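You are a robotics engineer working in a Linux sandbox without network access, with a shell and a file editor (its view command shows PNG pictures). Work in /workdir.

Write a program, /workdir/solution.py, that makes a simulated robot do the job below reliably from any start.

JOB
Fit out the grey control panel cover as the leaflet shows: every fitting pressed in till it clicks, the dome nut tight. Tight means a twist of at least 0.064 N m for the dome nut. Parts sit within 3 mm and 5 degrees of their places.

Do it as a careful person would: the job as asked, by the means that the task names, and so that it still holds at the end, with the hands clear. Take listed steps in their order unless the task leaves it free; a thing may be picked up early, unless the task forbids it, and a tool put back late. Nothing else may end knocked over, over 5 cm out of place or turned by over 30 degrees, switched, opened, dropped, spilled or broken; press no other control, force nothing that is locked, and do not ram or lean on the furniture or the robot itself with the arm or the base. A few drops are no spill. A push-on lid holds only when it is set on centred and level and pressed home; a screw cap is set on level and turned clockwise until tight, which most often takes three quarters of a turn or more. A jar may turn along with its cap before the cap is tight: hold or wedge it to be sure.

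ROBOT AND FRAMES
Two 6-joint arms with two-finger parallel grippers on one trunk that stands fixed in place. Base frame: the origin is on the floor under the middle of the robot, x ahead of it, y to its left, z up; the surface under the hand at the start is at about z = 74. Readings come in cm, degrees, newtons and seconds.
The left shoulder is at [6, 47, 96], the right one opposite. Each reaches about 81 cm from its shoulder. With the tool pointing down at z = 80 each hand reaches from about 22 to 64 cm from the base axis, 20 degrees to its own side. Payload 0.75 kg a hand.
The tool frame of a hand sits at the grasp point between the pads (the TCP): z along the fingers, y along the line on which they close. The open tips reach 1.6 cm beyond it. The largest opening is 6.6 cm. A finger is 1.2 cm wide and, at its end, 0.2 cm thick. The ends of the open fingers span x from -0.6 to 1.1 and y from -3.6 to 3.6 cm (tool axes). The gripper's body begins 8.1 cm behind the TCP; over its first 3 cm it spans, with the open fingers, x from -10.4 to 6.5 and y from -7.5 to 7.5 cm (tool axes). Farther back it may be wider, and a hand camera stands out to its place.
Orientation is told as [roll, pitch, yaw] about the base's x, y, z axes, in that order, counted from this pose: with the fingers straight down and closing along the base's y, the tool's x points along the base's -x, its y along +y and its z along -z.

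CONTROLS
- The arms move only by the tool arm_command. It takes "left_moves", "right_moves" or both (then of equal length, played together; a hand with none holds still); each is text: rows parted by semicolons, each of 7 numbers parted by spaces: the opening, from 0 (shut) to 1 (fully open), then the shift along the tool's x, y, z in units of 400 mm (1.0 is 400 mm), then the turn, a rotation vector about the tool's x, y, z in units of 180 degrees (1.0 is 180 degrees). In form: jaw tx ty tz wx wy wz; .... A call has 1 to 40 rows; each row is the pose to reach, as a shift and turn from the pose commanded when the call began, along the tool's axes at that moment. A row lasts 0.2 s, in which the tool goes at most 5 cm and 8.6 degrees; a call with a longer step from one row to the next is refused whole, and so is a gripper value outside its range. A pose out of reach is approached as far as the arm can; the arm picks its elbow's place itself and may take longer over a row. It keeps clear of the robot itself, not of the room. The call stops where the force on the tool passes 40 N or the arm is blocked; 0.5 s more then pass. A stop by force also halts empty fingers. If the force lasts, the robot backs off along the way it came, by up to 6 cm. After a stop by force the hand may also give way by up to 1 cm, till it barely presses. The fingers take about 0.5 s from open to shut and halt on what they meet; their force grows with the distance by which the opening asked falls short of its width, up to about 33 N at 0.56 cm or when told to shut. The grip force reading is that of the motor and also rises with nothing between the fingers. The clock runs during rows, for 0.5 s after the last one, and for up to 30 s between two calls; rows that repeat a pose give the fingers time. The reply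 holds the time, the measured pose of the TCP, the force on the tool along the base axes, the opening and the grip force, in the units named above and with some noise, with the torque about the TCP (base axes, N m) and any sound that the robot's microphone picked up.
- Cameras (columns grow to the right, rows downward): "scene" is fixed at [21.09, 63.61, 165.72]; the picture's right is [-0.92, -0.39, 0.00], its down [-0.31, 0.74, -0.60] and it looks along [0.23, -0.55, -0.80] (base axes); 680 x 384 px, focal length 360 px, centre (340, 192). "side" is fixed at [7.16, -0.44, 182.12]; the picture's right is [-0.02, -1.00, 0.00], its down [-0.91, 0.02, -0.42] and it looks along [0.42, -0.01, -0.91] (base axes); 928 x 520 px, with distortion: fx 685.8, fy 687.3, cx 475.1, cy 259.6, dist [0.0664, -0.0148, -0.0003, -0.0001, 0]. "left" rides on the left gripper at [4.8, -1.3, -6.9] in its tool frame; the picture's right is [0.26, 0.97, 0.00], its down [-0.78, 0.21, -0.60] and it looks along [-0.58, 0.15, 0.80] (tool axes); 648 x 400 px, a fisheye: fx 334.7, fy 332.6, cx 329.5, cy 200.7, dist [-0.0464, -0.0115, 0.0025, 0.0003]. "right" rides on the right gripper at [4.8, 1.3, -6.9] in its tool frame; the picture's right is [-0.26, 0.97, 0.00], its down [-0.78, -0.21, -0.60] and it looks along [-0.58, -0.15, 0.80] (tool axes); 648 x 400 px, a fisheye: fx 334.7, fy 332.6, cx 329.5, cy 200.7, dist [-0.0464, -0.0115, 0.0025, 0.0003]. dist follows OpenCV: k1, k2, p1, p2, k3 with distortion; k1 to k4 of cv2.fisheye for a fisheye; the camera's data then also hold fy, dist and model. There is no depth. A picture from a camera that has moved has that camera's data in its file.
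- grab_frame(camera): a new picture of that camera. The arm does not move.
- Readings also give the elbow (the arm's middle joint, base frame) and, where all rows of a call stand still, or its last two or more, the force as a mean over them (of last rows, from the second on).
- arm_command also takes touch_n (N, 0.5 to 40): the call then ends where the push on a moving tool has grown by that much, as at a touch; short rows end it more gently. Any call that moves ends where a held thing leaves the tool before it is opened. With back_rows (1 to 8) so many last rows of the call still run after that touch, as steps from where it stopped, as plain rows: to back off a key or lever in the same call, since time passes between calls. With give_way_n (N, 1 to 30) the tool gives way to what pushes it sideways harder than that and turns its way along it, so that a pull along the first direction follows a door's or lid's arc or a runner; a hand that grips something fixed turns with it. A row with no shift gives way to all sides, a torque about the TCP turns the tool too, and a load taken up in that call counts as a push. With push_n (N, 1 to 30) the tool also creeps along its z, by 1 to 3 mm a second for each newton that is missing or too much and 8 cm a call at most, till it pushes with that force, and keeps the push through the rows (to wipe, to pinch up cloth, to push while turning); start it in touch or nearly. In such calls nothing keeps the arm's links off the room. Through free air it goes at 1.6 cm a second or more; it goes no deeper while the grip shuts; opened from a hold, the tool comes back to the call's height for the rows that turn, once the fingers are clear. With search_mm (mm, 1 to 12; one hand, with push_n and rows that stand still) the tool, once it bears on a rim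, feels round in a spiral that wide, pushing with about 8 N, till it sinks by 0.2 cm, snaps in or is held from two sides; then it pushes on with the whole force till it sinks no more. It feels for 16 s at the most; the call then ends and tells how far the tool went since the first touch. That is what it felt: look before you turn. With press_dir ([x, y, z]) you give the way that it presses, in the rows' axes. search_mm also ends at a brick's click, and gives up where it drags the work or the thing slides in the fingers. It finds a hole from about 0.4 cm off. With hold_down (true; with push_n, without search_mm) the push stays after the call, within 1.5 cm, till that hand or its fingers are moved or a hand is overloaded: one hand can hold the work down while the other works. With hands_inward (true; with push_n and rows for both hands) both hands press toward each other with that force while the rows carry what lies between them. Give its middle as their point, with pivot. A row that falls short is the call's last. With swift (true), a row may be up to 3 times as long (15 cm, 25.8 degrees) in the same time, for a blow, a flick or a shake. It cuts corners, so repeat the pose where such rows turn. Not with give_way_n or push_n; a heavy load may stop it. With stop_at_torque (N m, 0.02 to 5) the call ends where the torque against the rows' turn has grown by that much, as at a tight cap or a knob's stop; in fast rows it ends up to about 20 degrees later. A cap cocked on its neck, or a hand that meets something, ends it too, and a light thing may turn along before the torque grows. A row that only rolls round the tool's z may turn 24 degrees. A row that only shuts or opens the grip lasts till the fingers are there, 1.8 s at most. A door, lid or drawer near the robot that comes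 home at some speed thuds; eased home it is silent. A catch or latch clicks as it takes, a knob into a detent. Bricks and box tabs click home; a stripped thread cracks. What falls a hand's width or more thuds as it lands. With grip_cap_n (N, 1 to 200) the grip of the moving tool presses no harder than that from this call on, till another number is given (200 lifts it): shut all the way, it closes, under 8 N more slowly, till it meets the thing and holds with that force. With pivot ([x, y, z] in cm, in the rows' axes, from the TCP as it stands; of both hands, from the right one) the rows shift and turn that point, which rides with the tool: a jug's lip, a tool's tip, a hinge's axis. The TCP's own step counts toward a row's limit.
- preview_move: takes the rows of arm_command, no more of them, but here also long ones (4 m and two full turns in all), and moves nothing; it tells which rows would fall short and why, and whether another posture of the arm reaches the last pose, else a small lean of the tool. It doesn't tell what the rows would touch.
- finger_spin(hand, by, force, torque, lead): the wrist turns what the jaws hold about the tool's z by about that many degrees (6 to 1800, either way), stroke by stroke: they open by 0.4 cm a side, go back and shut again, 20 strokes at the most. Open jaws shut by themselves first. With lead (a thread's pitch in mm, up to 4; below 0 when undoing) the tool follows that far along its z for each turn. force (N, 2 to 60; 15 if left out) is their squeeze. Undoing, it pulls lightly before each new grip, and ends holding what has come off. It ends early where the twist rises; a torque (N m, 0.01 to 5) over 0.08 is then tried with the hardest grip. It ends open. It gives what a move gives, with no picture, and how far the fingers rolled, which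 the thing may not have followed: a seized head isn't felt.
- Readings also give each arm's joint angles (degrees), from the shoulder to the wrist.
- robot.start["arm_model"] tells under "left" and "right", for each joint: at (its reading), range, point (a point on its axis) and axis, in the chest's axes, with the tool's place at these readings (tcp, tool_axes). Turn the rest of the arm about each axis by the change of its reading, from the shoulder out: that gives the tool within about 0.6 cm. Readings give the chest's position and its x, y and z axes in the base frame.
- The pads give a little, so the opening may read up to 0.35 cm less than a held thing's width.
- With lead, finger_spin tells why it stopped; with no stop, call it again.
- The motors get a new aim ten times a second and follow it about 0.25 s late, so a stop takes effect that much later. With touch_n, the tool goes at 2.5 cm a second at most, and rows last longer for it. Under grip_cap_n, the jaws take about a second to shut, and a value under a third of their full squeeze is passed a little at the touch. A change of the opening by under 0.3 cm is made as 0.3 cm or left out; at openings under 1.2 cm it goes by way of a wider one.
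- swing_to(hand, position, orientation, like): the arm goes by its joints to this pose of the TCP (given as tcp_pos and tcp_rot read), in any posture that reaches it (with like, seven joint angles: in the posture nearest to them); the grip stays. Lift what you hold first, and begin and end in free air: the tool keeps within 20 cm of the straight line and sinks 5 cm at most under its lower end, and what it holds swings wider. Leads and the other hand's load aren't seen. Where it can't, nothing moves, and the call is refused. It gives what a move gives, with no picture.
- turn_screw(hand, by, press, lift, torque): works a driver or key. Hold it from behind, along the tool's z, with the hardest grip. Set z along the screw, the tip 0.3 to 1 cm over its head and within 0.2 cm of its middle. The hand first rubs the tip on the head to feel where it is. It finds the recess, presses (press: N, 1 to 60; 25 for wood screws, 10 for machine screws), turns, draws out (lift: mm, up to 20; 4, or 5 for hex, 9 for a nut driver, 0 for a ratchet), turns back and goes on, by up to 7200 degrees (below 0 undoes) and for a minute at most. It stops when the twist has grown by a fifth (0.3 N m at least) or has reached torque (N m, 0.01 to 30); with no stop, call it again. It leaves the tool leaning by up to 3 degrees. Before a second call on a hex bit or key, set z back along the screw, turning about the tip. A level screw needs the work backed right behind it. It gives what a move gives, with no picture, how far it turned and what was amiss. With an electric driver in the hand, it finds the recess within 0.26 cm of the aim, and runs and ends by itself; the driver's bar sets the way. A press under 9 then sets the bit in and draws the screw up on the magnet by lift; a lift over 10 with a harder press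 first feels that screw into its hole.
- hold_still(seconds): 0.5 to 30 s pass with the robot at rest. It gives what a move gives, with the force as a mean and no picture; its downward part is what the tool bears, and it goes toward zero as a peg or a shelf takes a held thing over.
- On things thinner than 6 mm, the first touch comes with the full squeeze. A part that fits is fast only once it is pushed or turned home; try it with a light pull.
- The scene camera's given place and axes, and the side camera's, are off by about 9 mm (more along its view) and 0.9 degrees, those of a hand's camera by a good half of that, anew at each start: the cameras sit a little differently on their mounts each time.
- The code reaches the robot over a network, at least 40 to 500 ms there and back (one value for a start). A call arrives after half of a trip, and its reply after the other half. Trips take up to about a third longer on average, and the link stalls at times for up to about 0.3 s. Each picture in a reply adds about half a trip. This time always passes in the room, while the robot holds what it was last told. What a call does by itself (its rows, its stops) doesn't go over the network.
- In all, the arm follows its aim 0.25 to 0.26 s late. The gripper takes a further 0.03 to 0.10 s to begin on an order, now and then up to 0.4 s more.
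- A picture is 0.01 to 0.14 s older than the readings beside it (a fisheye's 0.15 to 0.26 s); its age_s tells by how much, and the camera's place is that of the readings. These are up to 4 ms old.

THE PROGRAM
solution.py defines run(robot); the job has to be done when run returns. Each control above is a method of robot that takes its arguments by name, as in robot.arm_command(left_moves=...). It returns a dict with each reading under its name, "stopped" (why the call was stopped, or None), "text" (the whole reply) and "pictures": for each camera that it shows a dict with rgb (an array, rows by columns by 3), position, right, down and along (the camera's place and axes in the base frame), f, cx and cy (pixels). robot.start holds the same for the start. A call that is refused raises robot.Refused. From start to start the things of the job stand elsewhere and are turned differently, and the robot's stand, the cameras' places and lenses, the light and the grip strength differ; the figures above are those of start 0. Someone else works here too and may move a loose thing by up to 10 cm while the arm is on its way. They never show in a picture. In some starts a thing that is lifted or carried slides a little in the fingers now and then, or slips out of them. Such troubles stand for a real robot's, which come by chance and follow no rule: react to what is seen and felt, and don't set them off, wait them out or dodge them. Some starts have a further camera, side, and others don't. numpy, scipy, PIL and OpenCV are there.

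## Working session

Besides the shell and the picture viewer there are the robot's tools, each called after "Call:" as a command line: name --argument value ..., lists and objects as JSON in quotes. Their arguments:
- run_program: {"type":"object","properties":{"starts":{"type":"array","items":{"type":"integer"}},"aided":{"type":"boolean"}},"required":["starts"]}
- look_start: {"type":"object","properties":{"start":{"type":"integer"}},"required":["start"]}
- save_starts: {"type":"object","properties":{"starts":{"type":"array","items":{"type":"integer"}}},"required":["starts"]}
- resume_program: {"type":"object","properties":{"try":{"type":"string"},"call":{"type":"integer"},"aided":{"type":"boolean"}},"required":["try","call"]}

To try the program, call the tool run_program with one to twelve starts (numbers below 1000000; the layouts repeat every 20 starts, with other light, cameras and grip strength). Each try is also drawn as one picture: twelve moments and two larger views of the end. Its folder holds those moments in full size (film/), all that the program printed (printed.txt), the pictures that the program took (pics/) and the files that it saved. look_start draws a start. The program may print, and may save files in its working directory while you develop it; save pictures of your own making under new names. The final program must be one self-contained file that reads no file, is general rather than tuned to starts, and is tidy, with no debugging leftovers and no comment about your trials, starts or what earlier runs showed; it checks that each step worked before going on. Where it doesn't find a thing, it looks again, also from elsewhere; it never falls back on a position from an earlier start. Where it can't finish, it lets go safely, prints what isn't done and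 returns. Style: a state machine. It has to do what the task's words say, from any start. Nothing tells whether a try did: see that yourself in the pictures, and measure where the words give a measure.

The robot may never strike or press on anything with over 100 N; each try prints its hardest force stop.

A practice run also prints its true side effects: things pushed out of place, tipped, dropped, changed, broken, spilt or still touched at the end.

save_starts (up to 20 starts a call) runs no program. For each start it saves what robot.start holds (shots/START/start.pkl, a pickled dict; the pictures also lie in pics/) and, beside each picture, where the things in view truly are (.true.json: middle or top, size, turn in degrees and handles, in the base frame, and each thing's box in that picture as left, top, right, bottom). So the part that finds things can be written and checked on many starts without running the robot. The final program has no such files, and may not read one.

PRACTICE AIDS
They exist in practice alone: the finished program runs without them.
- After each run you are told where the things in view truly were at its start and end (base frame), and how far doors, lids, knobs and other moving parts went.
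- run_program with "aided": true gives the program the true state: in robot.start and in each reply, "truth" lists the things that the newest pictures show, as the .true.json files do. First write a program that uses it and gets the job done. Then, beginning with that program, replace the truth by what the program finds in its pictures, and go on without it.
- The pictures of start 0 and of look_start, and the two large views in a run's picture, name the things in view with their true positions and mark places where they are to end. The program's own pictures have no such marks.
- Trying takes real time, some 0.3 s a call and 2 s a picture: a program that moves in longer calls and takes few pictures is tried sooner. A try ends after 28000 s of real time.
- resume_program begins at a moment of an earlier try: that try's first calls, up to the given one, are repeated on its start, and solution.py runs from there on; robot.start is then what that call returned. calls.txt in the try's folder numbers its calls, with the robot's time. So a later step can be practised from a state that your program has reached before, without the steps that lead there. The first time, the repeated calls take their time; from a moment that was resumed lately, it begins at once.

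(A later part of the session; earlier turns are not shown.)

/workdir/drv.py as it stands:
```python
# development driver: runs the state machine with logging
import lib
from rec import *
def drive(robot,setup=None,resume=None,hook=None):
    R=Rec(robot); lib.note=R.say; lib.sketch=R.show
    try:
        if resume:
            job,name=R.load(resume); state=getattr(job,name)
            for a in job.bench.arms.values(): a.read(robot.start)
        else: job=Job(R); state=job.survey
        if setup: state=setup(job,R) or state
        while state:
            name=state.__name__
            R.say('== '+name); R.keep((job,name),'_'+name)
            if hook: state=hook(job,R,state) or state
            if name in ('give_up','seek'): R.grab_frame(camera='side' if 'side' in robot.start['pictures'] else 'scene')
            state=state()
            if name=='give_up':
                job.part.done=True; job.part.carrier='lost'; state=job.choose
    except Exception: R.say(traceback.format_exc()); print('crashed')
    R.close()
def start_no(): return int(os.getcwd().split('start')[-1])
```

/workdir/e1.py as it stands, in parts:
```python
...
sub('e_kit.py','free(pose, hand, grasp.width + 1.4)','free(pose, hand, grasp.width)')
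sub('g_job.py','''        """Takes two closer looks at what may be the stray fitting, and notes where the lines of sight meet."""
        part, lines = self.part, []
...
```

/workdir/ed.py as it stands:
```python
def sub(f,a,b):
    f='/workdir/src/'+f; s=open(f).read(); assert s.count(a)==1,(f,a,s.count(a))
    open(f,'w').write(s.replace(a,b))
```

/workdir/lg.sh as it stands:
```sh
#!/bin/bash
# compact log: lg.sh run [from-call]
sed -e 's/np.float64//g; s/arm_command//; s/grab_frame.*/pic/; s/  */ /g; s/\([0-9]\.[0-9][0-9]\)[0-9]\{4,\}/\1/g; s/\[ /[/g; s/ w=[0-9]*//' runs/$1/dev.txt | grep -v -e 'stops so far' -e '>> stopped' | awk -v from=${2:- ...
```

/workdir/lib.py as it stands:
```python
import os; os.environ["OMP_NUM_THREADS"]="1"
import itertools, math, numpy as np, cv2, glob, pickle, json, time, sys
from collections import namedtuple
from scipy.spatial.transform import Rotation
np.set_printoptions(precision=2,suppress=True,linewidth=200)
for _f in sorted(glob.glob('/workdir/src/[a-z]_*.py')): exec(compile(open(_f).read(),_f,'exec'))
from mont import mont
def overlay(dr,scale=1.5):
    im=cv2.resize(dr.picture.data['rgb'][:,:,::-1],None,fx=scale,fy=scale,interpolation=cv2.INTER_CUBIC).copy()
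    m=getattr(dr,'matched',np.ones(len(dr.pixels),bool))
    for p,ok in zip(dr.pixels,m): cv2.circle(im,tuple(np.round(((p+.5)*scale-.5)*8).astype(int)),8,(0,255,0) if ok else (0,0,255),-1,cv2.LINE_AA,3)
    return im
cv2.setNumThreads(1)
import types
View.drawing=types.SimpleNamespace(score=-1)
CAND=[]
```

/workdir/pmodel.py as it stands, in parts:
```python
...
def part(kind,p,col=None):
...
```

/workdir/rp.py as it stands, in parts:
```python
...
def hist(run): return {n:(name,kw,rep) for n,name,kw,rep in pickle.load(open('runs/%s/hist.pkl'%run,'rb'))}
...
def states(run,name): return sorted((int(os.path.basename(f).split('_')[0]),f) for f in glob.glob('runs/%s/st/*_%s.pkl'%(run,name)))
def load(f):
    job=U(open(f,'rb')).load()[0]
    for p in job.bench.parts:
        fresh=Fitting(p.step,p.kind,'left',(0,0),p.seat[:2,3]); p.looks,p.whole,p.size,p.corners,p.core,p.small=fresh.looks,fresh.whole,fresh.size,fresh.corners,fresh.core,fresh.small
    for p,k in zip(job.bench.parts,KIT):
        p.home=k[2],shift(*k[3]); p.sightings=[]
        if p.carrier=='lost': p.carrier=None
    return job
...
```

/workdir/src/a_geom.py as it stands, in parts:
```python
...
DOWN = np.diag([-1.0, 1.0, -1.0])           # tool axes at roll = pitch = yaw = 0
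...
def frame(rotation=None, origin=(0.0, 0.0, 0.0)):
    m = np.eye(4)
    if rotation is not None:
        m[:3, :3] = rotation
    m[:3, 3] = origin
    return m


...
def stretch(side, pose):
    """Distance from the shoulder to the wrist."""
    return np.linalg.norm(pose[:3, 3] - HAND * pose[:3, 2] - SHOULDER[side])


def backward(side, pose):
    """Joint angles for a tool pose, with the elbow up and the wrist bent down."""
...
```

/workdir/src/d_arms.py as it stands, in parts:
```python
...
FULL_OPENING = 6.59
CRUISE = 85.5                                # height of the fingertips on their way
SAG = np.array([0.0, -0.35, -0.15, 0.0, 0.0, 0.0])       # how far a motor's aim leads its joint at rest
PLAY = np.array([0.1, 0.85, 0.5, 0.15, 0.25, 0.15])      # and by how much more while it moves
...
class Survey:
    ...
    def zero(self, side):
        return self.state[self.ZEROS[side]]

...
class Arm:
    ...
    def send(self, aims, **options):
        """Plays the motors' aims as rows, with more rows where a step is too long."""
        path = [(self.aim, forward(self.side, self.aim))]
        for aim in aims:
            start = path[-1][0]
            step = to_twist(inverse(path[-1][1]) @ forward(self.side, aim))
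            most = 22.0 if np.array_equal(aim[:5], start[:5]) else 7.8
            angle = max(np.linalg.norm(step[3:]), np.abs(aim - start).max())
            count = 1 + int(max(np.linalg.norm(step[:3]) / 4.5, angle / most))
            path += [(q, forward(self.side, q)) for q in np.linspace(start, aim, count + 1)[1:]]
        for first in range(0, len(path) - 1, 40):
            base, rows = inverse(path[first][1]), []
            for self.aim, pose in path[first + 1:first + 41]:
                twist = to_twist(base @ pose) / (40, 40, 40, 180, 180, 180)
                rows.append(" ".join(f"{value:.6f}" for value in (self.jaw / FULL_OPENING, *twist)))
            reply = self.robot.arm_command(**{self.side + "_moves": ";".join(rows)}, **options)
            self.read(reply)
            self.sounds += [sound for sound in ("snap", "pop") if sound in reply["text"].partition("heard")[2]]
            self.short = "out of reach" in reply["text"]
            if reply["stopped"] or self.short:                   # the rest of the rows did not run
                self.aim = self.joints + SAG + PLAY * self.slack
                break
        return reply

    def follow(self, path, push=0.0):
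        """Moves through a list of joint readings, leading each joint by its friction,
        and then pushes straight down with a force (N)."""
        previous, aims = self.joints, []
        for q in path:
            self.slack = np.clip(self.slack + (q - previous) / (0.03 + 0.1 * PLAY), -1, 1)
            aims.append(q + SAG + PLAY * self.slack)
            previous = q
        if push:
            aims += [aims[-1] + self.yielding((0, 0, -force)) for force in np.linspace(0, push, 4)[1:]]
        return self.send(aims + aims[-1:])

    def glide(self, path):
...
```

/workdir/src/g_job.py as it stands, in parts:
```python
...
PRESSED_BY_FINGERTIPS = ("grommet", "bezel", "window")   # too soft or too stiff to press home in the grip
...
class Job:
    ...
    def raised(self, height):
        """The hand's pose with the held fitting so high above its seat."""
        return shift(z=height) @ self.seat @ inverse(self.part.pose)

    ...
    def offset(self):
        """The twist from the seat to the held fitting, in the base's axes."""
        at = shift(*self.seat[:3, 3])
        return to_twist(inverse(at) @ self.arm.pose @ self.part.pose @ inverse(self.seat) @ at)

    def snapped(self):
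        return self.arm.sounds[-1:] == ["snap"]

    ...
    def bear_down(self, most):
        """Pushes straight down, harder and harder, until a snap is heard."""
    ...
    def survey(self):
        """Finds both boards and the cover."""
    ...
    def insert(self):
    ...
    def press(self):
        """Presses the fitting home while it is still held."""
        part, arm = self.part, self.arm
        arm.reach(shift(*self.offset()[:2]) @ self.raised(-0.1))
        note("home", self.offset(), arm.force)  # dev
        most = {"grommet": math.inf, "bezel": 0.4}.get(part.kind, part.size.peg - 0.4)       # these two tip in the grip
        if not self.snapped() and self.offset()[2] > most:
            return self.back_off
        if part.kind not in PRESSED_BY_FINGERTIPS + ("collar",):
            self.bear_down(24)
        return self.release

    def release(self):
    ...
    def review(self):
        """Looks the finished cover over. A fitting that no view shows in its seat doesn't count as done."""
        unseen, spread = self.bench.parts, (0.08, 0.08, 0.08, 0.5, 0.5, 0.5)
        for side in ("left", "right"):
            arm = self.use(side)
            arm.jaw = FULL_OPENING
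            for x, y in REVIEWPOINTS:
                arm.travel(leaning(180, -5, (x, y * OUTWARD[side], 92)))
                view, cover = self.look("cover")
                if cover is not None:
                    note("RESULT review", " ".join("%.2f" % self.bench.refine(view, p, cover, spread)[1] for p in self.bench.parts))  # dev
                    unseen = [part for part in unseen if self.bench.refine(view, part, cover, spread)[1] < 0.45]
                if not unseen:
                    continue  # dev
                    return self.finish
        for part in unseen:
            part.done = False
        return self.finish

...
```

```bash
cd /workdir && python3 - <<'E'
from rp import *
h=hist('047_start261')
for n in list(range(66,87)):
    name,kw,rep=h[n]
    if name!='arm_command': continue
    axes=Rotation.from_euler("xyz",rep["right_tcp_rot"],degrees=True).as_matrix()@DOWN
    P=frame(axes,rep['right_tcp_pos'])
    print(n,np.array(rep['right_joint angles']),'elbow',rep['right_elbow'],'bk',backward('right',P),'str %.1f'%stretch('right',P))
    if n in (72,73,74): print('    ',kw['right_moves'])
for n,f in states('047_start261','press')[:3]:
    j=load(f); print(n,j.plan.side,j.plan.cost,j.plan.grasp,j.arm.aim,j.arm.joints,j.arm.slack,j.bench.survey.zero('right'),stretch(j.arm.side,j.raised(0)))
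for n,f in states('047_start261','release')[:3]:
    j=load(f); print(n,j.arm.aim,j.arm.joints,j.arm.slack)
E
```

```text
67 [  36.6   55.6    0.    47.5   -8.9   52.7 -160.4] elbow [28.6, -30.21, 108.01] bk [  36.6   -23.22   36.51   -8.84   52.56 -160.43] str 57.5
68 [  36.3   57.2    0.    47.9   -8.2   51.6 -160.4] elbow [28.9, -30.21, 107.19] bk [  36.32  -21.6    36.75   -8.27   51.56 -160.37] str 57.5
69 [  36.4   56.9    0.    49.1   -8.9   49.8 -160. ] elbow [28.77, -30.21, 107.39] bk [  36.45  -21.84   37.82   -9.02   49.86 -159.86] str 57.3
70 [  36.1   56.5    0.    49.8   -7.7   49.5 -159.9] elbow [28.9, -30.28, 107.6] bk [  36.12  -22.29   38.61   -7.78   49.48 -159.83] str 57.2
71 [  36.1   56.4    0.    49.8   -7.6   49.9 -160. ] elbow [28.9, -30.28, 107.6] bk [  36.1   -22.32   38.62   -7.59   49.88 -159.97] str 57.2
72 [  36.    56.4    0.    49.9   -7.1   50.  -159.9] elbow [28.91, -30.39, 107.61] bk [  36.    -22.27   38.51   -7.09   50.1  -159.83] str 57.2
     0.000000 -0.010111 0.000805 0.008406 -0.000369 -0.004029 0.000440;0.000000 -0.020824 0.001505 0.016866 -0.000662 -0.008350 0.001014;0.000000 -0.031591 0.002218 0.025202 -0.000960 -0.012670 0.001591;0.000000 -0.031591 0.002218 0.025202 -0.000960 -0.012670 0.001591
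73 [  36.1   53.5    0.    49.4  -10.    46.1 -159.6] elbow [28.3, -30.68, 109.09] bk [  36.15  -25.29   38.18   -9.97   46.15 -159.57] str 57.3
     0.000000 0.061940 -0.003732 -0.054455 0.001389 0.026114 -0.003688;0.000000 0.120864 -0.007892 -0.113095 0.003274 0.051860 -0.006738;0.000000 0.120864 -0.007892 -0.113095 0.003274 0.051860 -0.006738
74 [  35.3   51.2    0.    48.8  -10.3   43.6 -159.9] elbow [28.1, -31.32, 110.19] bk [  35.34  -27.59   37.49  -10.21   43.76 -159.87] str 57.4
     0.000000 0.079922 0.001166 -0.061785 0.006173 0.031491 0.002246;0.000000 0.079922 0.001166 -0.061785 0.006173 0.031491 0.002246
75 [  35.3   51.1    0.    48.7  -10.3   43.5 -159.9] elbow [28.1, -31.32, 110.19] bk [  35.33  -27.71   37.55  -10.21   43.49 -159.9 ] str 57.4
76 [  34.6   44.7    0.    47.6   -9.6   43.7 -161. ] elbow [26.8, -32.58, 113.2] bk [  34.63  -34.1    36.29   -9.65   43.86 -160.87] str 57.6
77 [34.9 47.3  0.  60.2 -5.7 32.7  5.5] elbow [27.39, -32.1, 111.98] bk [ 34.83 -31.59  49.2   -5.59  32.45   5.44] str 55.1
78 [34.9 48.1  0.  60.9 -5.4 31.4  7.3] elbow [27.59, -31.99, 111.59] bk [ 34.85 -30.71  49.71  -5.32  31.38   7.28] str 55.0
79 [35.  50.5  0.  61.5 -6.3 32.3  8.8] elbow [28.08, -31.5, 110.49] bk [ 34.99 -28.24  50.26  -6.23  32.26   8.75] str 54.9
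80 [35.  51.4  0.  61.5 -5.7 31.6  8.1] elbow [28.19, -31.4, 110.11] bk [ 35.02 -27.4   50.29  -5.72  31.54   8.06] str 54.9
81 [35.  51.8  0.  62.1 -5.4 32.5  8.1] elbow [28.3, -31.33, 109.91] bk [ 35.05 -26.93  50.88  -5.44  32.47   8.2 ] str 54.7
82 [35.  51.8  0.  62.  -5.  33.   8.2] elbow [28.31, -31.41, 109.91] bk [ 34.97 -27.    50.88  -4.93  32.91   8.21] str 54.7
83 [35.  51.8  0.  61.7 -4.8 33.9  8.2] elbow [28.31, -31.41, 109.91] bk [ 34.99 -26.97  50.58  -4.95  33.79   8.4 ] str 54.8
84 [34.8 51.9  0.  61.4 -4.1 34.4  7.9] elbow [28.41, -31.42, 109.82] bk [ 34.84 -26.89  50.29  -4.19  34.35   7.97] str 54.9
85 [35.  52.1  0.  61.5 -5.4 31.8  7.6] elbow [28.4, -31.29, 109.8] bk [ 34.99 -26.72  50.26  -5.34  31.76   7.58] str 54.9
86 [35.  50.6  0.  59.8 -4.6 34.5  6.8] elbow [28.11, -31.5, 110.36] bk [ 35.   -28.17  48.62  -4.67  34.42   6.88] str 55.2
26 left 2.0975826180202035 Grasp(heading=0, lean=-10, tip=(0, 0, 0.28682408883346516), width=1.6, cost=0.0) [-26.63 -22.67  37.3    0.3   64.55   2.53] [-26.78 -22.89  36.28   0.53  64.77   2.24] [ 1.    1.    1.   -0.13 -1.    1.  ] [ 0.06  0.04 -0.02 -0.04  0.2   0.41] 57.42275187408291
50 left 0.026137751542109955 Grasp(heading=0, lean=0, tip=(0, 0, 0.2), width=1.6, cost=0.0) [-35.42 -44.05  76.82   1.58  55.1   -6.45] [-35.57 -44.8   76.68   1.49  54.92  -6.42] [ 1.    1.    1.    0.95 -1.    0.83] [ 0.15  0.04 -0.03 -0.04  0.22  0.61] 47.556641249750015
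68 right 7.080139304820426 Grasp(heading=0, lean=25, tip=(0, 0, 0.4113091308703497), width=1.6, cost=0.0) [  36.61  -21.22   37.59   -8.47   51.6  -159.96] [  36.32  -21.6    36.75   -8.27   51.56 -160.37] [ 1.  1.  1. -1. -1.  1.] [ 0.26 -0.11  0.12 -0.09  0.27  0.8 ] 57.4015808463074
31 [-26.61 -24.5   38.44   0.16  62.42   2.58] [-26.67 -23.53  37.77   0.2   63.04   2.67] [ 1. -1.  1. -1. -1.  1.]
53 [-35.51 -43.67  77.65   1.68  53.13  -6.8 ] [-35.52 -44.13  77.07   1.43  53.57  -6.46] [ 0.69  1.    1.    1.   -1.   -1.  ]
73 [  36.57  -23.3    39.09   -9.3    48.99 -159.57] [  36.15  -25.29   38.18   -9.97   46.15 -159.57] [ 1. -1.  1. -1. -1.  1.]
```

```bash
cd /workdir && python3 - <<'E'
from rp import *
out=[]
for f in sorted(glob.glob('runs/0[2-4]*/hist.pkl')):
    run=f.split('/')[1]
    try: h=pickle.load(open(f,'rb'))
    except Exception as e: continue
    prev=None
    for n,name,kw,rep in h:
        if name!='arm_command': continue
        side='left' if 'left_moves' in kw else 'right'
        rows=np.array([[float(v) for v in r.split()] for r in kw[side+'_moves'].split(';')])
        if prev is not None and prev[0]==side and len(rows) in (3,4) and prev[1]>=4 and np.allclose(rows[-1],rows[-2]) and rows[-1,3]<0 and prev[2][side+'_ft_force'][2]>8 and not prev[2]['stopped']:
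            L=np.linalg.norm(rows[-1,1:4])*40; A=np.linalg.norm(rows[-1,4:])*180
            jump=np.array(rep[side+'_tcp_pos'])-prev[2][side+'_tcp_pos']
            out.append((L,A,run,n,side,jump,prev[2][side+'_ft_force']))
        prev=(side,len(rows),rep)
out.sort(key=lambda e:-e[0])
print(len(out))
for e in out[:32]: print('%.1f %.1f'%e[:2],*e[2:])
print('jumps'); 
for e in out[32:]:
    if e[5][2]>1.2: print('%.1f %.1f'%e[:2],*e[2:])
E
```

```text
656
9.0 12.8 047_start298 360 left [ 0.14 -0.26 -0.02] [10.2, -8.2, 32.0]
9.0 12.8 032_start104 882 left [ 0.24 -0.51  0.14] [11.7, -9.3, 33.9]
8.9 12.7 032_start121 100 right [-0.03  0.94  0.32] [7.6, 2.0, 26.0]
8.8 12.6 047_start261 85 right [0.59 0.43 0.33] [2.8, 1.7, 26.4]
8.8 12.3 032_start126 1178 left [0.92 0.19 0.32] [10.7, -11.6, 23.7]
8.8 12.4 032_start126 1166 left [ 0.38 -0.36 -0.14] [6.3, -6.3, 28.4]
8.2 13.7 033_start136 290 right [0.17 0.26 0.02] [1.5, -7.1, 32.4]
8.1 13.3 028_start115 106 right [-0.07  0.25  0.2 ] [14.8, 7.2, 28.2]
8.1 6.3 037_start218 694 left [-0.31  0.64 -0.05] [-5.1, 2.8, 28.6]
7.9 13.1 047_start261 260 right [-0.05  0.1   0.04] [3.0, -6.3, 23.6]
7.8 9.9 028_start118 1116 left [-0.71  4.23 -0.37] [-10.8, 15.3, 23.5]
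7.6 12.2 032_start126 359 right [-0.06  0.16  0.05] [3.8, -2.5, 29.1]
7.6 12.2 047_start261 217 right [0.33 0.28 1.01] [18.2, 9.0, 15.4]
7.6 11.1 028_start115 370 left [ 0.33 -0.39  0.21] [13.1, -8.3, 27.6]
7.6 11.0 028_start118 395 left [ 0.19 -0.24  0.03] [9.0, -2.4, 32.6]
7.5 12.0 032_start132 236 right [ 0.35  0.12 -0.02] [12.3, 8.3, 31.1]
7.5 11.0 047_start280 370 left [ 0.36 -0.2   0.35] [13.2, -11.1, 25.1]
7.5 10.8 032_start121 1256 left [ 0.25 -0.11  0.14] [8.3, -6.6, 27.3]
7.5 10.7 028_start118 407 left [ 0.21 -0.2  -0.05] [15.9, -7.5, 34.5]
7.5 10.8 047_start261 511 left [ 0.34 -0.24  0.13] [10.7, -9.4, 27.1]
7.5 10.7 032_start121 1082 left [ 0.2  -0.13  0.08] [13.1, -11.0, 26.4]
7.5 10.6 028_start112 350 left [ 0.2  -0.13  0.19] [17.4, -12.7, 24.4]
7.4 10.6 033_start136 889 left [ 0.19 -0.1   0.07] [9.3, -8.3, 28.0]
7.4 10.5 032_start132 246 right [0.21 0.2  0.08] [10.5, 8.2, 29.4]
7.4 10.6 028_start114 347 left [ 0.32 -0.26  0.08] [0.6, -1.5, 28.4]
7.4 10.7 028_start111 381 left [ 0.21 -0.14  0.12] [8.6, -8.1, 25.6]
7.4 10.5 033_start125 782 left [ 0.4  -0.28  0.16] [9.3, -7.2, 26.2]
7.4 10.7 028_start118 1023 right [0.44 0.52 0.41] [4.2, 3.1, 24.7]
7.4 10.4 033_start136 300 right [0.26 0.26 0.04] [13.3, 10.9, 28.2]
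7.4 10.6 028_start105 366 left [ 0.12 -0.17  0.05] [6.6, -6.0, 25.9]
7.3 10.6 033_start125 663 left [ 0.26 -0.23  0.08] [-0.6, -1.9, 26.6]
7.3 10.3 047_start278 700 left [ 0.06 -0.11 -0.04] [20.9, -17.0, 28.3]
jumps
6.6 9.4 047_start261 73 right [1.93 0.87 4.44] [30.0, 20.5, 15.8]
5.9 3.3 033_start131 1012 left [ 0.14 -0.1   1.41] [-9.7, 7.8, 15.3]
5.8 3.2 032_start121 1231 left [-0.01  0.03  1.42] [0.8, -0.2, 14.4]
5.5 4.5 032_start126 164 right [-0.02 -0.09  1.75] [2.1, 2.6, 15.0]
5.5 3.5 032_start104 248 right [0.02 0.12 1.84] [0.7, -0.2, 10.5]
5.5 4.1 032_start126 199 right [-0.04 -0.1   1.65] [-0.4, 0.2, 15.4]
5.5 4.2 032_start126 226 right [-0.19  0.05  1.77] [6.3, 4.2, 13.8]
4.8 3.9 033_start136 467 left [ 0.05 -0.06  1.22] [-3.9, 4.1, 8.1]
4.7 4.0 033_start136 456 left [ 0.23 -0.08  1.51] [-1.0, 0.5, 11.5]
4.7 4.2 033_start136 536 left [ 0.18 -0.17  1.58] [-1.1, 0.8, 11.5]
4.7 3.6 037_start200 343 left [ 0.33 -0.33  2.66] [10.4, -9.2, 9.7]
4.3 3.5 033_start136 500 left [ 0.32 -0.13  2.33] [13.6, -14.3, 10.4]
4.2 3.5 032_start132 619 left [ 0.06 -0.1   1.22] [9.8, -10.0, 13.2]
4.1 3.2 032_start132 674 left [ 0.2  -0.1   1.23] [-13.3, 13.0, 10.2]
```

```bash
cd /workdir && python3 - <<'E'
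from rp import *
h=hist('047_start261')
for n in (72,73):
    print(n,h[n][2]['stopped'],'|',' / '.join(l for l in h[n][2]['text'].split('\n') if not l.startswith(('left','chest')))[:700])
E
grep -n "STOP" runs/047_start261/dev.txt | cut -c1-260; W=150 ./lg.sh 037_start200 340 346;  W=150 ./lg.sh 033_start136 498 502; W=150 ./lg.sh 028_start118 1114 1118
```

```text
72 None | time_s: 141.7 / right_tcp_pos: [59.83, -10.23, 81.02] / right_tcp_rot: [-1.6, 24.4, -161.1] / right_ft_force: [30.0, 20.5, 15.8] / right_wrist_torque: [-0.06, -0.2, 0.08] / right_gripper_width: 1.43 / right_grasp_force: 32.1 / right_joint angles: [36.0, 56.4, 0.0, 49.9, -7.1, 50.0, -159.9] / right_elbow: [28.91, -30.39, 107.61] / right joints allow a turn about the tool's z of: [330.0, -10.0]
73 None | time_s: 143.5 / right_tcp_pos: [61.76, -9.36, 85.46] / right_tcp_rot: [-1.2, 32.1, -159.7] / right_ft_force: [-0.5, -1.6, -5.8] / right_wrist_torque: [0.03, 0.08, -0.06] / right_gripper_width: 1.43 / right_grasp_force: 31.6 / right_joint angles: [36.1, 53.5, 0.0, 49.4, -10.0, 46.1, -159.6] / right_elbow: [28.3, -30.68, 109.09] / right joints allow a turn about the tool's z of: [330.0, -10.0]
448:#227 t=628.8 w=888 arm_command  r rows 4 p[58.06, -4.83, 82.7] F[-6.8, -5.0, 0.9] w1.56 g0 STOP stopped in row 4 (right hand): the force on the tool passed its limit at 40 N (the readings are from after the stop); the commanded pose is now the measured one
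1284:#495 t=1152.5 w=1623 arm_command  l rows 35 p[59.64, 8.08, 89.49] F[-4.7, 4.8, 1.3] w1.05 g31 STOP stopped in row 33 (left hand): the force on the tool passed its limit at 40 N (the readings are from after the stop); the commanded pose is now the measured
1685:#646 t=1399.6 w=2057 arm_command {'stop_at_torque': 0.1} l rows 37 p[47.87, 13.62, 82.38] F[-0.1, -0.1, 1.4] w2.41 g30 STOP stopped in row 15 (left hand): the torque grew by the amount asked; the commanded pose is now the measured one
#340 t=772.8 l rows 14 p[58.93, 8.73, 82.26] F[-13.9, 11.6, 6.1] w1.05 g33
 peck [-0.12 0.03] landed [-0.08 0.05 0.84 -0.14 0.1 -0.09] depth 0.16 Fz 6
 == insert
#341 t=776.5 l rows 14 p[59.09, 8.5, 82.22] F[14.8, -13.4, 9.8] w1.05 g33
 peck [0.1 -0.1] landed [0.09 -0.17 0.8 -0.13 -0.01 0.02] depth 0.20 Fz 10
 == insert
#342 t=780.3 l rows 14 p[58.91, 8.58, 82.23] F[10.4, -9.2, 9.7] w1.05 g33
 peck [-0.15 -0.07] landed [-0.09 -0.1 0.81 -0.24 0.07 0.1 ] depth 0.19 Fz 10
 == back_off
#343 t=782.0 l rows 4 p[59.24, 8.25, 84.89] F[14.5, -11.1, 1.2] w1.05 g33
#344 t=784.1 l rows 9 p[60.07, 8.18, 88.21] F[-12.0, 8.3, 2.8] w1.05 g33 STOP stopped in row 5 (left hand): the force on the tool passed its limit at 
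 == aim
#345 t=785.2 l rows 1 p[59.69, 8.41, 85.94] F[22.15, -17.37, -2.38] w1.05 g33
#346 t=785.2 pic
 held 0.91 [-0. -0.02 0. 0.13 -0.33 -0.18]
 cover 0.80 surprise 1.1
 vs survey [0.08 0.04 0.02 0.03 0.03 0.08] change [0.32 -0.22 0.13]
#498 t=1089.9 l rows 14 p[52.09, 0.2, 82.5] F[-11.2, 11.2, 8.4] w1.35 g33
 peck [-0.2 0. ] landed [-0.14 -0.02 1.1 -0.24 -0.16 0.08] depth 0.10 Fz 8
 == insert
#499 t=1093.4 l rows 14 p[52.41, -0.08, 82.32] F[13.6, -14.3, 10.4] w1.35 g34
 peck [0.2 -0.22] landed [0.17 -0.29 0.92 -0.2 -0.24 -0.11] depth 0.28 Fz 10
 == back_off
#500 t=1095.0 l rows 4 p[52.73, -0.21, 84.65] F[-5.2, 4.8, -0.3] w1.35 g33
#501 t=1097.9 l rows 11 p[51.56, 1.12, 83.68] F[21.7, -22.1, -2.5] w1.35 g33
 == aim
#502 t=1098.8 l rows 1 p[51.56, 1.12, 83.7] F[21.34, -21.08, -2.71] w1.35 g33
#1114 t=2346.7 l rows 4 p[56.54, 6.43, 83.87] F[-11.4, 14.1, 18.7] w1.56 g0
 force 24 [56.81 5.64 82.54] [-11.4 14.1 18.7]
#1115 t=2348.3 l rows 4 p[56.49, 5.83, 83.77] F[-10.8, 15.3, 23.5] w1.56 g0
 force 30 [56.76 4.98 82.52] [-10.8 15.3 23.5]
#1116 t=2349.8 l rows 3 p[55.78, 10.06, 83.4] F[15.1, -12.3, -2.1] w1.59 g0
#1117 t=2353.4 l rows 16 p[51.72, 10.49, 86.9] F[22.3, -15.7, -1.3] w1.59 g0
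 >> left hand out of reach, approached as far as the arm can: row 14 (row 14: joint 6 at its end (1 is at the shoulder); short by 0.6 cm and 2.0 degre
 RESULT pushed window False
 == inspect
#1118 t=2355.0 l rows 2 p[51.63, 10.48, 87.01] F[21.95, -15.26, -1.47] w6.57 g0
```

```bash
cd /workdir && cat > solution.py <<'E'
def run(robot):
    def show(r): print(r['time_s'], r['right_tcp_pos'], r['right_ft_force'], r['stopped'], [l for l in r['text'].split('\n') if not l.startswith(('left','right','chest','time'))])
    show(robot.start)
    for _ in range(2):
        show(robot.arm_command(right_moves='0 0 0 0 0 0 0;0 0 0 0 0 0 0'))
    show(robot.arm_command(right_moves='0.000000 0.061940 -0.003732 -0.054455 0.001389 0.026114 -0.003688;0.000000 0.061940 -0.003732 -0.054455 0.001389 0.026114 -0.003688'))
    show(robot.arm_command(right_moves='0 0 0 0 0 0 0;0 0 0 0 0 0 0'))
E
```

```text
(no output)
```

Call:
resume_program --try "047_start261" --call 72

```text
start 261: the program ran to its end; ended at 147 s after 4 calls; force stops 0; side effects: cv rivet2 is still touched; picture: runs/048_start261/film.png
truly, at the start (base frame, cm): stop collar middle [47.5, -37.2, 76.2], turned -98.0 degrees; display bezel middle [50.0, 46.8, 76.2], turned -79.0 degrees; vent grille middle [52.0, 36.5, 76.2], turned -79.0 degrees; vent grille middle [57.2, -26.3, 76.2], turned -98.0 degrees; lamp lens middle [50.5, -23.8, 76.4], turned -98.0 degrees; lamp lens middle [45.5, 33.6, 76.4], turned -79.0 degrees; lamp lens middle [44.4, 39.0, 76.4], turned -79.0 degrees; push key middle [40.1, 33.6, 76.2], turned -79.0 degrees; push key middle [45.1, -24.0, 76.2], turned -98.0 degrees; rubber grommet middle [43.0, 45.9, 76.2], turned -79.0 degrees; rubber grommet middle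 [49.6, -29.7, 76.2], turned -98.0 degrees; cable gland middle [38.4, 39.9, 76.5], turned -79.0 degrees; push rivet middle [35.3, 32.1, 76.0], turned -79.0 degrees; push rivet middle [34.1, 36.9, 76.0], turned -79.0 degrees; push rivet middle [40.2, -22.8, 76.0], turned -98.0 degrees; push rivet middle [39.5, -27.7, 76.0], turned -98.0 degrees
truly, at the end (base frame, cm): stop collar middle [47.5, -37.2, 76.2], turned -98.0 degrees; display bezel middle [50.0, 46.7, 76.2], turned -79.0 degrees; vent grille middle [52.0, 36.5, 76.2], turned -79.0 degrees; vent grille middle [57.2, -26.3, 76.2], turned -98.0 degrees; lamp lens middle [50.5, -23.8, 76.4], turned -98.0 degrees; lamp lens middle [45.5, 33.6, 76.4], turned -79.0 degrees; lamp lens middle [44.4, 39.0, 76.4], turned -79.0 degrees; push key middle [40.1, 33.5, 76.2], turned -79.0 degrees; push key middle [45.1, -24.0, 76.2], turned -98.0 degrees; rubber grommet middle [43.0, 45.9, 76.2], turned -79.0 degrees; rubber grommet middle [49.6, -29.7, 76.2], turned -98.0 degrees; cable gland middle [38.4, 39.8, 76.5], turned -79.0 degrees; push rivet middle [61.1, 19.9, 79.1], turned -80.0 degrees; push rivet middle [45.5, 19.8, 79.1], turned -90.0 degrees; push rivet middle [61.4, -9.6, 80.2], turned -78.0 degrees; push rivet middle [39.5, -27.7, 76.0], turned -98.0 degrees
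141.7 [59.84, -10.25, 81.02] [30.7, 20.8, 16.2] None []
143.3 [59.81, -10.24, 81.11] [-4.1, -3.2, -0.6] None []
144.4 [59.82, -10.24, 81.12] [-3.6, -2.8, -0.9] None []
145.7 [60.49, -9.87, 81.96] [8.8, 6.3, -6.0] None []
146.7 [60.52, -9.88, 82.03] [3.7, 3.0, -6.6] None []
```

```bash
cd /workdir && cp bak/final_045.py solution.py; python3 - <<'E'
from rp import *
c=0;tot=0
for f in sorted(glob.glob('runs/04[67]*/hist.pkl')+glob.glob('runs/03[2-9]*/hist.pkl')):
    run=f.split('/')[1]; h=pickle.load(open(f,'rb')); tot+=1
    L=[]
    for n,name,kw,rep in h:
        if name!='arm_command': continue
        side='left' if 'left_moves' in kw else 'right'
        F=np.linalg.norm(rep[side+'_ft_force'])
        if F>36: L.append('%d:%.0f(z%.0f)'%(n,F,rep[side+'_ft_force'][2]))
    if L: print(run,' '.join(L))
print(tot)
E
ctx(){ n=$(grep -n "$2" runs/$1/dev.txt | head -1 | cut -d: -f1); sed -n "$((n-$3)),$((n+$4))p" runs/$1/dev.txt | sed -e 's/np.float64//g; s/arm_command//; s/grab_frame.*/pic/; s/  */ /g; s/\([0-9]\.[0-9][0-9]\)[0-9]\{4,\}/\1/g; s/\[ /[/g; s/ w=[0-9]*//; s/ t=[0-9.]*//' | cut -c1-170; echo ------; }
ctx 047_start278 "RESULT seek" 24 1; ctx 047_start272 "RESULT seek" 20 1; ctx 047_start261 "RESULT seek grille" 22 1
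```

```text
032_start104 284:36(z26) 881:37(z34)
032_start121 537:37(z31) 547:38(z36) 601:38(z33) 729:39(z36) 831:40(z39) 875:39(z37)
032_start126 357:36(z24) 1056:39(z33) 1067:38(z38)
033_start129 384:36(z26)
037_start204 66:36(z16)
037_start212 162:38(z26)
047_start261 72:40(z16) 215:36(z11) 330:38(z32)
047_start278 699:39(z28)
047_start280 338:38(z17)
21
 opening 4.1 for 4.2
 slip [-0.08 -0.04 0.03 -0.03 -0.18 0.1 ]
 == carry
#640 r rows 33 p[34.38, 2.33, 78.21] F[1.57, 2.83, 3.38] w4.10 g28
 == stand
#641 r rows 1 p[34.38, 2.31, 78.18] F[0.59, 2.16, 3.04] w4.10 g29
#642 pic
 held 0.93 [-0.02 -0.01 -0.09 0.13 -0.38 -0.05]
#643 r rows 3 p[34.23, 2.44, 77.21] F[1.4, 3.1, 4.2] w4.10 g29
#644 r rows 6 p[34.25, 2.43, 76.77] F[-3.5, -6.9, 9.6] w4.10 g29
 stood [0.13 -0.09 -0.03 -0.16 -0.12 -0.07]
#645 r rows 2 p[34.25, 2.45, 76.78] F[-1.7, -1.0, 0.9] w4.10 g30
#646 r rows 2 p[34.33, 2.41, 76.77] F[-3.55, -5.96, -0.12] w5.50 g0
#647 r rows 5 p[34.49, 2.38, 79.66] F[0.2, 0.2, -7.1] w5.50 g0
 == choose
 PLAN window left 21.9 Grasp(heading=270, lean=40, tip=(0, 1.3, 0.52), width=4.2, cost=0.56) 1.4
#648 r rows 37 p[40.79, -35.62, 91.13] F[1.94, 0.36, 3.82] w5.50 g0
 == approach
#649 l rows 36 p[32.81, 4.06, 78.3] F[-3.64, 5.44, 5.12] w5.62 g0
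#650 l rows 1 p[32.82, 4.05, 78.3] F[-3.4, 4.97, 5.3] w5.62 g0
#651 pic
 part -0.03 off [0.29 -0.01 0. -0. 0. -0.47]
 == seek
#652 pic
 RESULT seek window table [34.63 1.91 75.35]
#653 l rows 40 p[31.08, 9.19, 93.63] F[0.1, -0.8, 3.8] w6.59 g0
------
 force 12 [58.43 4.57 80.47] [-2.1 0.9 19.8]
#343 l rows 4 p[57.86, 4.28, 82.08] F[10.0, -7.9, 26.0] w5.56 g0
 force 18 [58.38 4.6 80.42] [10. -7.9 26. ]
#344 l rows 4 p[57.67, 4.37, 82.03] F[9.4, -6.6, 31.8] w5.58 g1
 force 24 [58.16 4.69 80.37] [9.4 -6.6 31.8]
#345 l rows 4 p[57.62, 4.37, 82.12] F[-7.2, 6.6, -0.7] w5.56 g0 STOP stopped in row 3 (left hand): the force on the tool passed its limit at 43 N (the readings are from a
 >> stops so far: 1, the hardest at 43 N
 >> stopped in row 3 (left hand): the force on the tool passed its limit at 43 N (the readings are from after the stop); the commanded pose is now the measured one
#346 l rows 3 p[57.76, 4.36, 84.6] F[1.0, -0.9, -7.1] w5.55 g0
 >> stops so far: 1, the hardest at 43 N
 RESULT pushed bezel False
 == inspect
#347 l rows 2 p[57.76, 4.25, 84.78] F[0.05, -0.46, -6.57] w6.55 g0
 >> stops so far: 1, the hardest at 43 N
#348 l rows 1 p[57.77, 4.24, 84.83] F[-1.49, 0.68, -6.51] w6.55 g0
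 >> stops so far: 1, the hardest at 43 N
#349 pic
 RESULT inspect 0.40 [-0.25 -0.57 -0.28 -1.98 8.96 -1.64]
 == seek
#350 pic
 RESULT seek bezel cover [58.3 4.97 79.27]
#351 l rows 12 p[50.13, 11.34, 93.89] F[5.6, -4.11, 3.81] w6.55 g0
------
 on [0.04 0.14 0.76] [0.4 1.7 10.7]
#224 r rows 4 p[58.29, -4.58, 82.72] F[16.9, 14.7, 19.4] w1.60 g0
 force 12 [58.38 -3.87 81.18] [16.9 14.7 19.4]
#225 r rows 4 p[58.18, -4.74, 82.66] F[-2.1, -0.1, 23.5] w1.60 g0
 force 18 [58.26 -4.05 81.12] [-2.1 -0.1 23.5]
#226 r rows 4 p[58.08, -4.86, 82.64] F[9.6, 8.8, 30.8] w1.60 g0
 force 24 [58.14 -4.18 81.09] [9.6 8.8 30.8]
#227 r rows 4 p[58.06, -4.83, 82.7] F[-6.8, -5.0, 0.9] w1.56 g0 STOP stopped in row 4 (right hand): the force on the tool passed its limit at 40 N (the readings are from 
 >> stops so far: 1, the hardest at 40 N
 >> stopped in row 4 (right hand): the force on the tool passed its limit at 40 N (the readings are from after the stop); the commanded pose is now the measured one
#228 r rows 4 p[58.4, -4.68, 85.55] F[0.7, 0.2, -6.7] w1.56 g0
 >> stops so far: 1, the hardest at 40 N
 RESULT pushed grille False
 == inspect
#229 r rows 2 p[58.4, -4.65, 85.75] F[4.5, 3.74, -5.71] w6.60 g0
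 >> stops so far: 1, the hardest at 40 N
#230 r rows 1 p[58.41, -4.64, 85.79] F[5.53, 4.69, -5.59] w6.60 g0
 >> stops so far: 1, the hardest at 40 N
#231 pic
 RESULT inspect 0.38 [0.01 -0.15 0.16 -0.72 0.24 0.58]
 == seek
#232 pic
 RESULT seek grille cover [58.11 -4.23 79.29]
#233 r rows 12 p[49.89, -11.29, 93.89] F[2.62, 1.41, 3.34] w6.60 g0
------
```

```bash
cd /workdir && python3 - <<'E'
import glob,cv2,numpy as np,os
fs=['runs/047_start278/ov/651_part.jpg']+sorted(glob.glob('runs/047_start272/ov/349_*'))[:1]+sorted(glob.glob('runs/047_start261/ov/231_*'))[:1]
fs+=[sorted(glob.glob('runs/047_start278/ov/6[5-9]*_part.jpg'))[1]]
t=[]
for p in fs:
    im=cv2.resize(cv2.imread(p),(810,500)); cv2.putText(im,p[9:],(5,25),0,0.7,(0,255,255),2); t.append(im)
cv2.imwrite('v/a.png',np.vstack([np.hstack(t[i:i+2]) for i in (0,2)]))
E
awk '/PLAN bezel/{f=1} /PLAN collar/{f=0} f' runs/047_start278/dev.txt | grep -E "PLAN|peck|held|home|RESULT|vs survey" | sed -e 's/np.float64//g; s/  */ /g; s/\([0-9]\.[0-9][0-9]\)[0-9]\{4,\}/\1/g; s/\[ /[/g' | awk '/peck/{n++; if(n%6!=1) next} {print}' | cut -c1-130 | head -70
```

```text
 PLAN bezel left 9.7 Grasp(heading=0, lean=25, tip=(0.33, 3.835, 0.41), width=1.29, cost=0.0) 1.4
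 held 0.65 [0.05 0.01 0.03 -0.31 4.22 -0.07]
 held 0.52 [0.06 -0.01 0.1 -0.57 7.5 1.86]
 vs survey [-0.01 0.01 -0.04 0.23 0.22 0.1 ] change [0.16 -0.03 0.04]
 peck [0. 0.] landed [0.36 -0.02 1.25 -1.24 0.14 0.2 ] depth -0.25 Fz 9
 held 0.67 [0.13 -0.02 0.06 0.39 -3.65 0.31]
 held 0.70 [0.16 -0.06 -0.14 1.4 -4.86 0.42]
 vs survey [0. 0.03 -0.04 0.19 0.24 0.02] change [0.03 -0. -0.04]
 peck [-0.02 -0.07] landed [0.06 0. 1.15 -0.67 -0.03 0.29] depth -0.15 Fz 13
 held 0.60 [0.16 -0. 0.01 -0.04 -4.29 0.17]
 held 0.66 [0.24 -0.05 -0.32 1.02 -10.39 0.3 ]
 vs survey [0.03 -0.06 -0.04 0.13 0.21 -0.04] change [-0.03 0.1 0.05]
 peck [0. -0.15] landed [-0.08 -0.16 1.04 -0.93 -0.12 0.53] depth -0.04 Fz 10
 held 0.57 [0.21 0. -0.06 -0.46 -5.31 0.03]
 held 0.63 [0.27 -0.02 -0.39 1.1 -8.26 0.09]
 vs survey [0.01 0.03 -0.04 0.18 0.2 0.09] change [-0.01 -0.01 0.16]
 peck [0.03 0.2 ] landed [-0.07 0.23 0.88 -0.41 -0.16 0.12] depth 0.12 Fz 10
 held 0.64 [0.19 0. 0.04 0.25 -4.51 0.11]
 held 0.61 [0.24 -0.06 -0.34 2.23 -5. 0.2 ]
 vs survey [0.01 0.05 -0.04 0.13 0.19 0.08] change [0.04 -0.04 0.02]
 peck [-0.22 0.05] landed [-0.13 0.13 0.86 -0.41 0.36 0.42] depth 0.14 Fz 10
 held 0.56 [0.14 0.01 0. 0. -1.99 -0.1 ]
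 held 0.68 [0.23 -0.04 -0.4 1.32 -9.97 -0. ]
 vs survey [0.01 0.04 -0.04 0.17 0.18 0.03] change [-0.18 0.02 0.4 ]
 peck [0. 0.] landed [0.12 -0.15 1.57 -1.33 -0.57 0.28] depth -0.57 Fz 10
 held 0.66 [-0.4 -0.02 0.07 0.76 -3.3 -0.12]
 held 0.71 [-0.46 0.05 0.39 -1.11 -5.58 -0.49]
 PLAN bezel left 9.9 Grasp(heading=0, lean=25, tip=(0.33, 3.835, 0.41), width=1.29, cost=0.0) 1.4
 held 0.76 [-0. -0.02 0.23 1.15 1.54 0.41]
 held 0.77 [-0.02 0.02 0.27 1.4 1.71 0.4 ]
 vs survey [-0.01 0.05 -0.01 0.2 0.25 0.08] change [0.14 -0.02 -0.29]
 peck [0. 0.] landed [0.3 0.13 0.95 -0.71 0.16 0.49] depth 0.05 Fz 9
 held 0.57 [0.08 0.01 -0.08 -0.46 -1.8 -0.05]
 held 0.67 [0.19 -0.02 -0.3 -0.05 -10.01 -0.15]
 vs survey [0. 0.01 -0.03 0.12 0.2 0.05] change [-0.23 0.06 0.45]
 peck [0. 0.] landed [0.2 -0.02 1.38 -1.23 -0.24 0.92] depth -0.38 Fz 11
 held 0.72 [-0.48 0.01 -0.11 -0.13 -6.62 -0.97]
 held 0.77 [-0.44 0.01 -0.23 0.37 -9.48 -1.3 ]
 vs survey [-0. 0.04 -0.04 0.17 0.14 0.07] change [-0.56 -0.06 -0.08]
 peck [0. 0.] landed [-0.19 0.02 0.69 -1.5 0.84 1.17] depth 0.31 Fz 8
 held 0.59 [0.26 0.03 -0.1 -0.79 2.11 -0.24]
 held 0.71 [0.24 0.04 -0.17 -0.38 13.13 -0.04]
 vs survey [0.04 0.04 -0.04 0.19 0.13 0.08] change [0.36 -0.07 0.2 ]
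 peck [0. 0.] landed [-0.22 0.09 0.69 -0.81 0.32 0.41] depth 0.31 Fz 9
 held 0.77 [0.15 0.01 -0.01 -0.39 7.43 0.89]
 held 0.85 [0.17 0.03 0.07 -0.74 10.33 1. ]
 vs survey [-0.04 -0. -0.05 0.11 0.2 -0.15] change [0.33 0.05 0.02]
 peck [0. 0.] landed [-0.06 0.14 0.69 -0.94 0.46 0.09] depth 0.31 Fz 8
 home [0.15 0.01 0.52 -0.45 -0.42 -0.12] [8.5 -8.9 11.5]
 held 0.77 [-0.04 0. 0.02 0.26 0.63 -0.39]
 held 0.80 [-0.06 0.05 0.33 -0.61 4.76 -0.64]
 vs survey [0.03 -0.06 0.02 0.09 0.03 -0.08] change [-0.08 0.09 -0.11]
 held 0.74 [-0.06 -0.01 0.09 0.67 -0.68 -0.28]
 held 0.81 [-0.1 0.02 0.36 -0.68 1.7 -0.72]
 PLAN bezel left 12.1 Grasp(heading=0, lean=25, tip=(0.33, 3.835, 0.41), width=1.29, cost=0.0) 1.4
 held 0.77 [-0.03 0.04 -0.06 -0.56 1.78 -0.25]
 held 0.77 [0.24 0. -0.24 1.02 2.57 0.28]
 vs survey [0.01 -0. -0.02 0.14 0.06 -0.02] change [-0.02 -0.04 0.1 ]
 home [0.15 -0.06 0.26 -0.51 -0.08 0.12] [6.8 -7.4 -0.2]
 RESULT bezel False 1 []
 RESULT pushed bezel True
 PLAN nut left 0.1 Grasp(heading=(202.5), lean=0, tip=array([-0.26, -0.11, 0.3 ]), width=2.5, cost=0.0) 1.4
 held 0.91 [-0.04 0. 0.03 0.05 0.13 -0.02]
 vs survey [0.07 -0.07 -0.03 0.19 -0.27 -0. ] change [-0.06 0.08 -0.01]
 RESULT gland again True 559
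 RESULT nut True 1074 ['pop', 'snap']
 PLAN stop button right 1.4 Grasp(heading=0, lean=-10, tip=(0, 0, 0.63), width=3.2, cost=0.0) 1.4
 held 0.82 [-0.02 -0.01 -0.01 -0.02 2.46 0.01]
 vs survey [-0.01 0.1 -0.05 -0.35 -0.19 -0.19] change [0. -0.22 0.06]
 peck [0. 0.] landed [0.16 -0.09 1.52 0.12 -0.37 -0.04] depth -0.22 Fz 10
```

View /workdir/v/a.png

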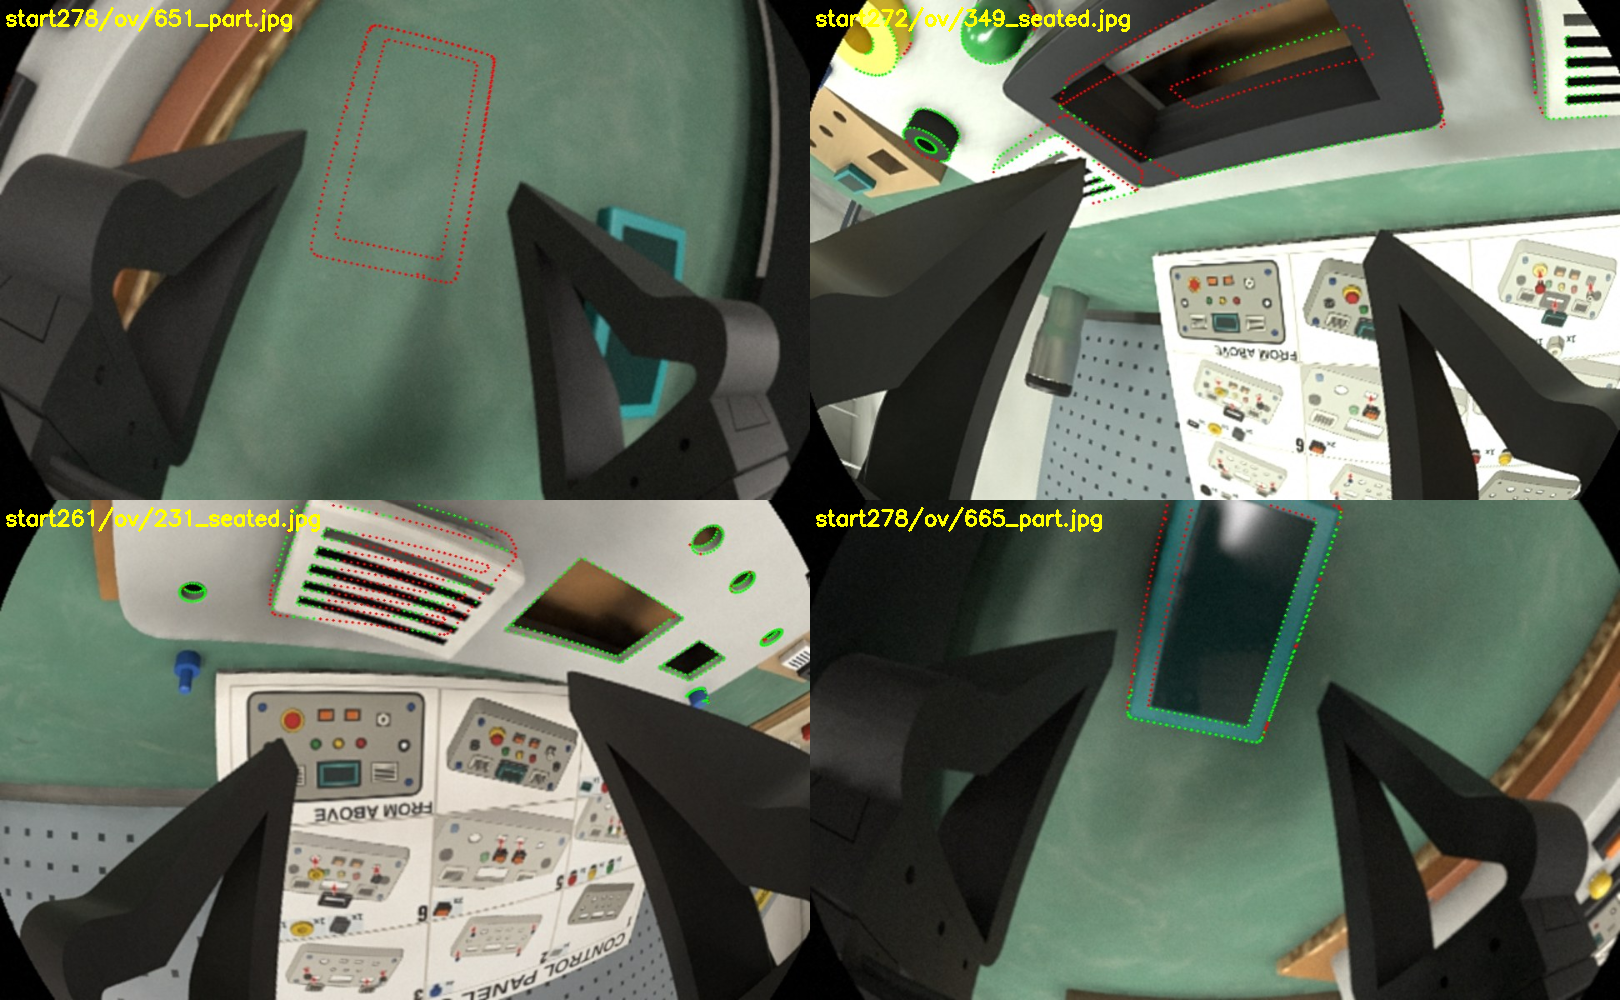

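```bash
cd /workdir && python3 - <<'E'
from ed import sub
sub('d_arms.py','''                self.aim = self.joints + SAG + PLAY * self.slack
                break
        return reply
''','''                self.aim = self.joints + SAG + PLAY * self.slack
                break
        if np.linalg.norm(self.force) > NEAR_OVERLOAD:
            self.ease()
        return reply

    def ease(self):
        """A call that begins at the force limit silently counts its rows from where the arm stands.
        So the arm takes one small step back, and tells by the force whether that has happened."""
        standing = self.joints + SAG
        step = 0.15 * (standing - self.aim)
        self.send([self.aim + step] * 2)
        note("RESULT ease", self.force)  # dev
        if np.linalg.norm(self.force) < NEAR_OVERLOAD / 2:
            self.aim = standing + step
''')
sub('d_arms.py','''CRUISE = 85.5 ''','''NEAR_OVERLOAD = 37.0                         # N
CRUISE = 85.5 ''')
sub('g_job.py','''        if not self.snapped() and self.offset()[2] > most:
            return self.back_off
        if part.kind not in PRESSED_BY_FINGERTIPS + ("collar",):
            self.bear_down(24)
        return self.release
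''','''        if self.offset()[2] <= most and part.kind not in PRESSED_BY_FINGERTIPS + ("collar",):
            self.bear_down(24)
        return self.release if self.snapped() or self.offset()[2] <= most else self.back_off
''')
sub('g_job.py','''                    continue  # dev
''','')
E
sed -n '/def press(self)/,/def release/p' src/g_job.py; ls runs/047_start261/st | grep -E "^0(68|69|7[0-9])"
cat > solution.py <<'E'
import sys; sys.path.insert(0,'/workdir')
from drv import *
def setup(job,R):
    for p in job.bench.parts: p.barred=[]
    for a in job.bench.arms.values(): a.short=False
def hook(job,R,state):
    if state.__name__ in ('choose','seek'): return lambda:None
def run(robot): drive(robot,setup=setup,hook=hook,resume='/workdir/runs/047_start261/st/068_press.pkl')
E
```

```text
    def press(self):
        """Presses the fitting home while it is still held."""
        part, arm = self.part, self.arm
        arm.reach(shift(*self.offset()[:2]) @ self.raised(-0.1))
        note("home", self.offset(), arm.force)  # dev
        most = {"grommet": math.inf, "bezel": 0.4}.get(part.kind, part.size.peg - 0.4)       # these two tip in the grip
        if self.offset()[2] <= most and part.kind not in PRESSED_BY_FINGERTIPS + ("collar",):
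            self.bear_down(24)
        return self.release if self.snapped() or self.offset()[2] <= most else self.back_off

    def release(self):
068_press.pkl
073_release.pkl
076_push.pkl
```

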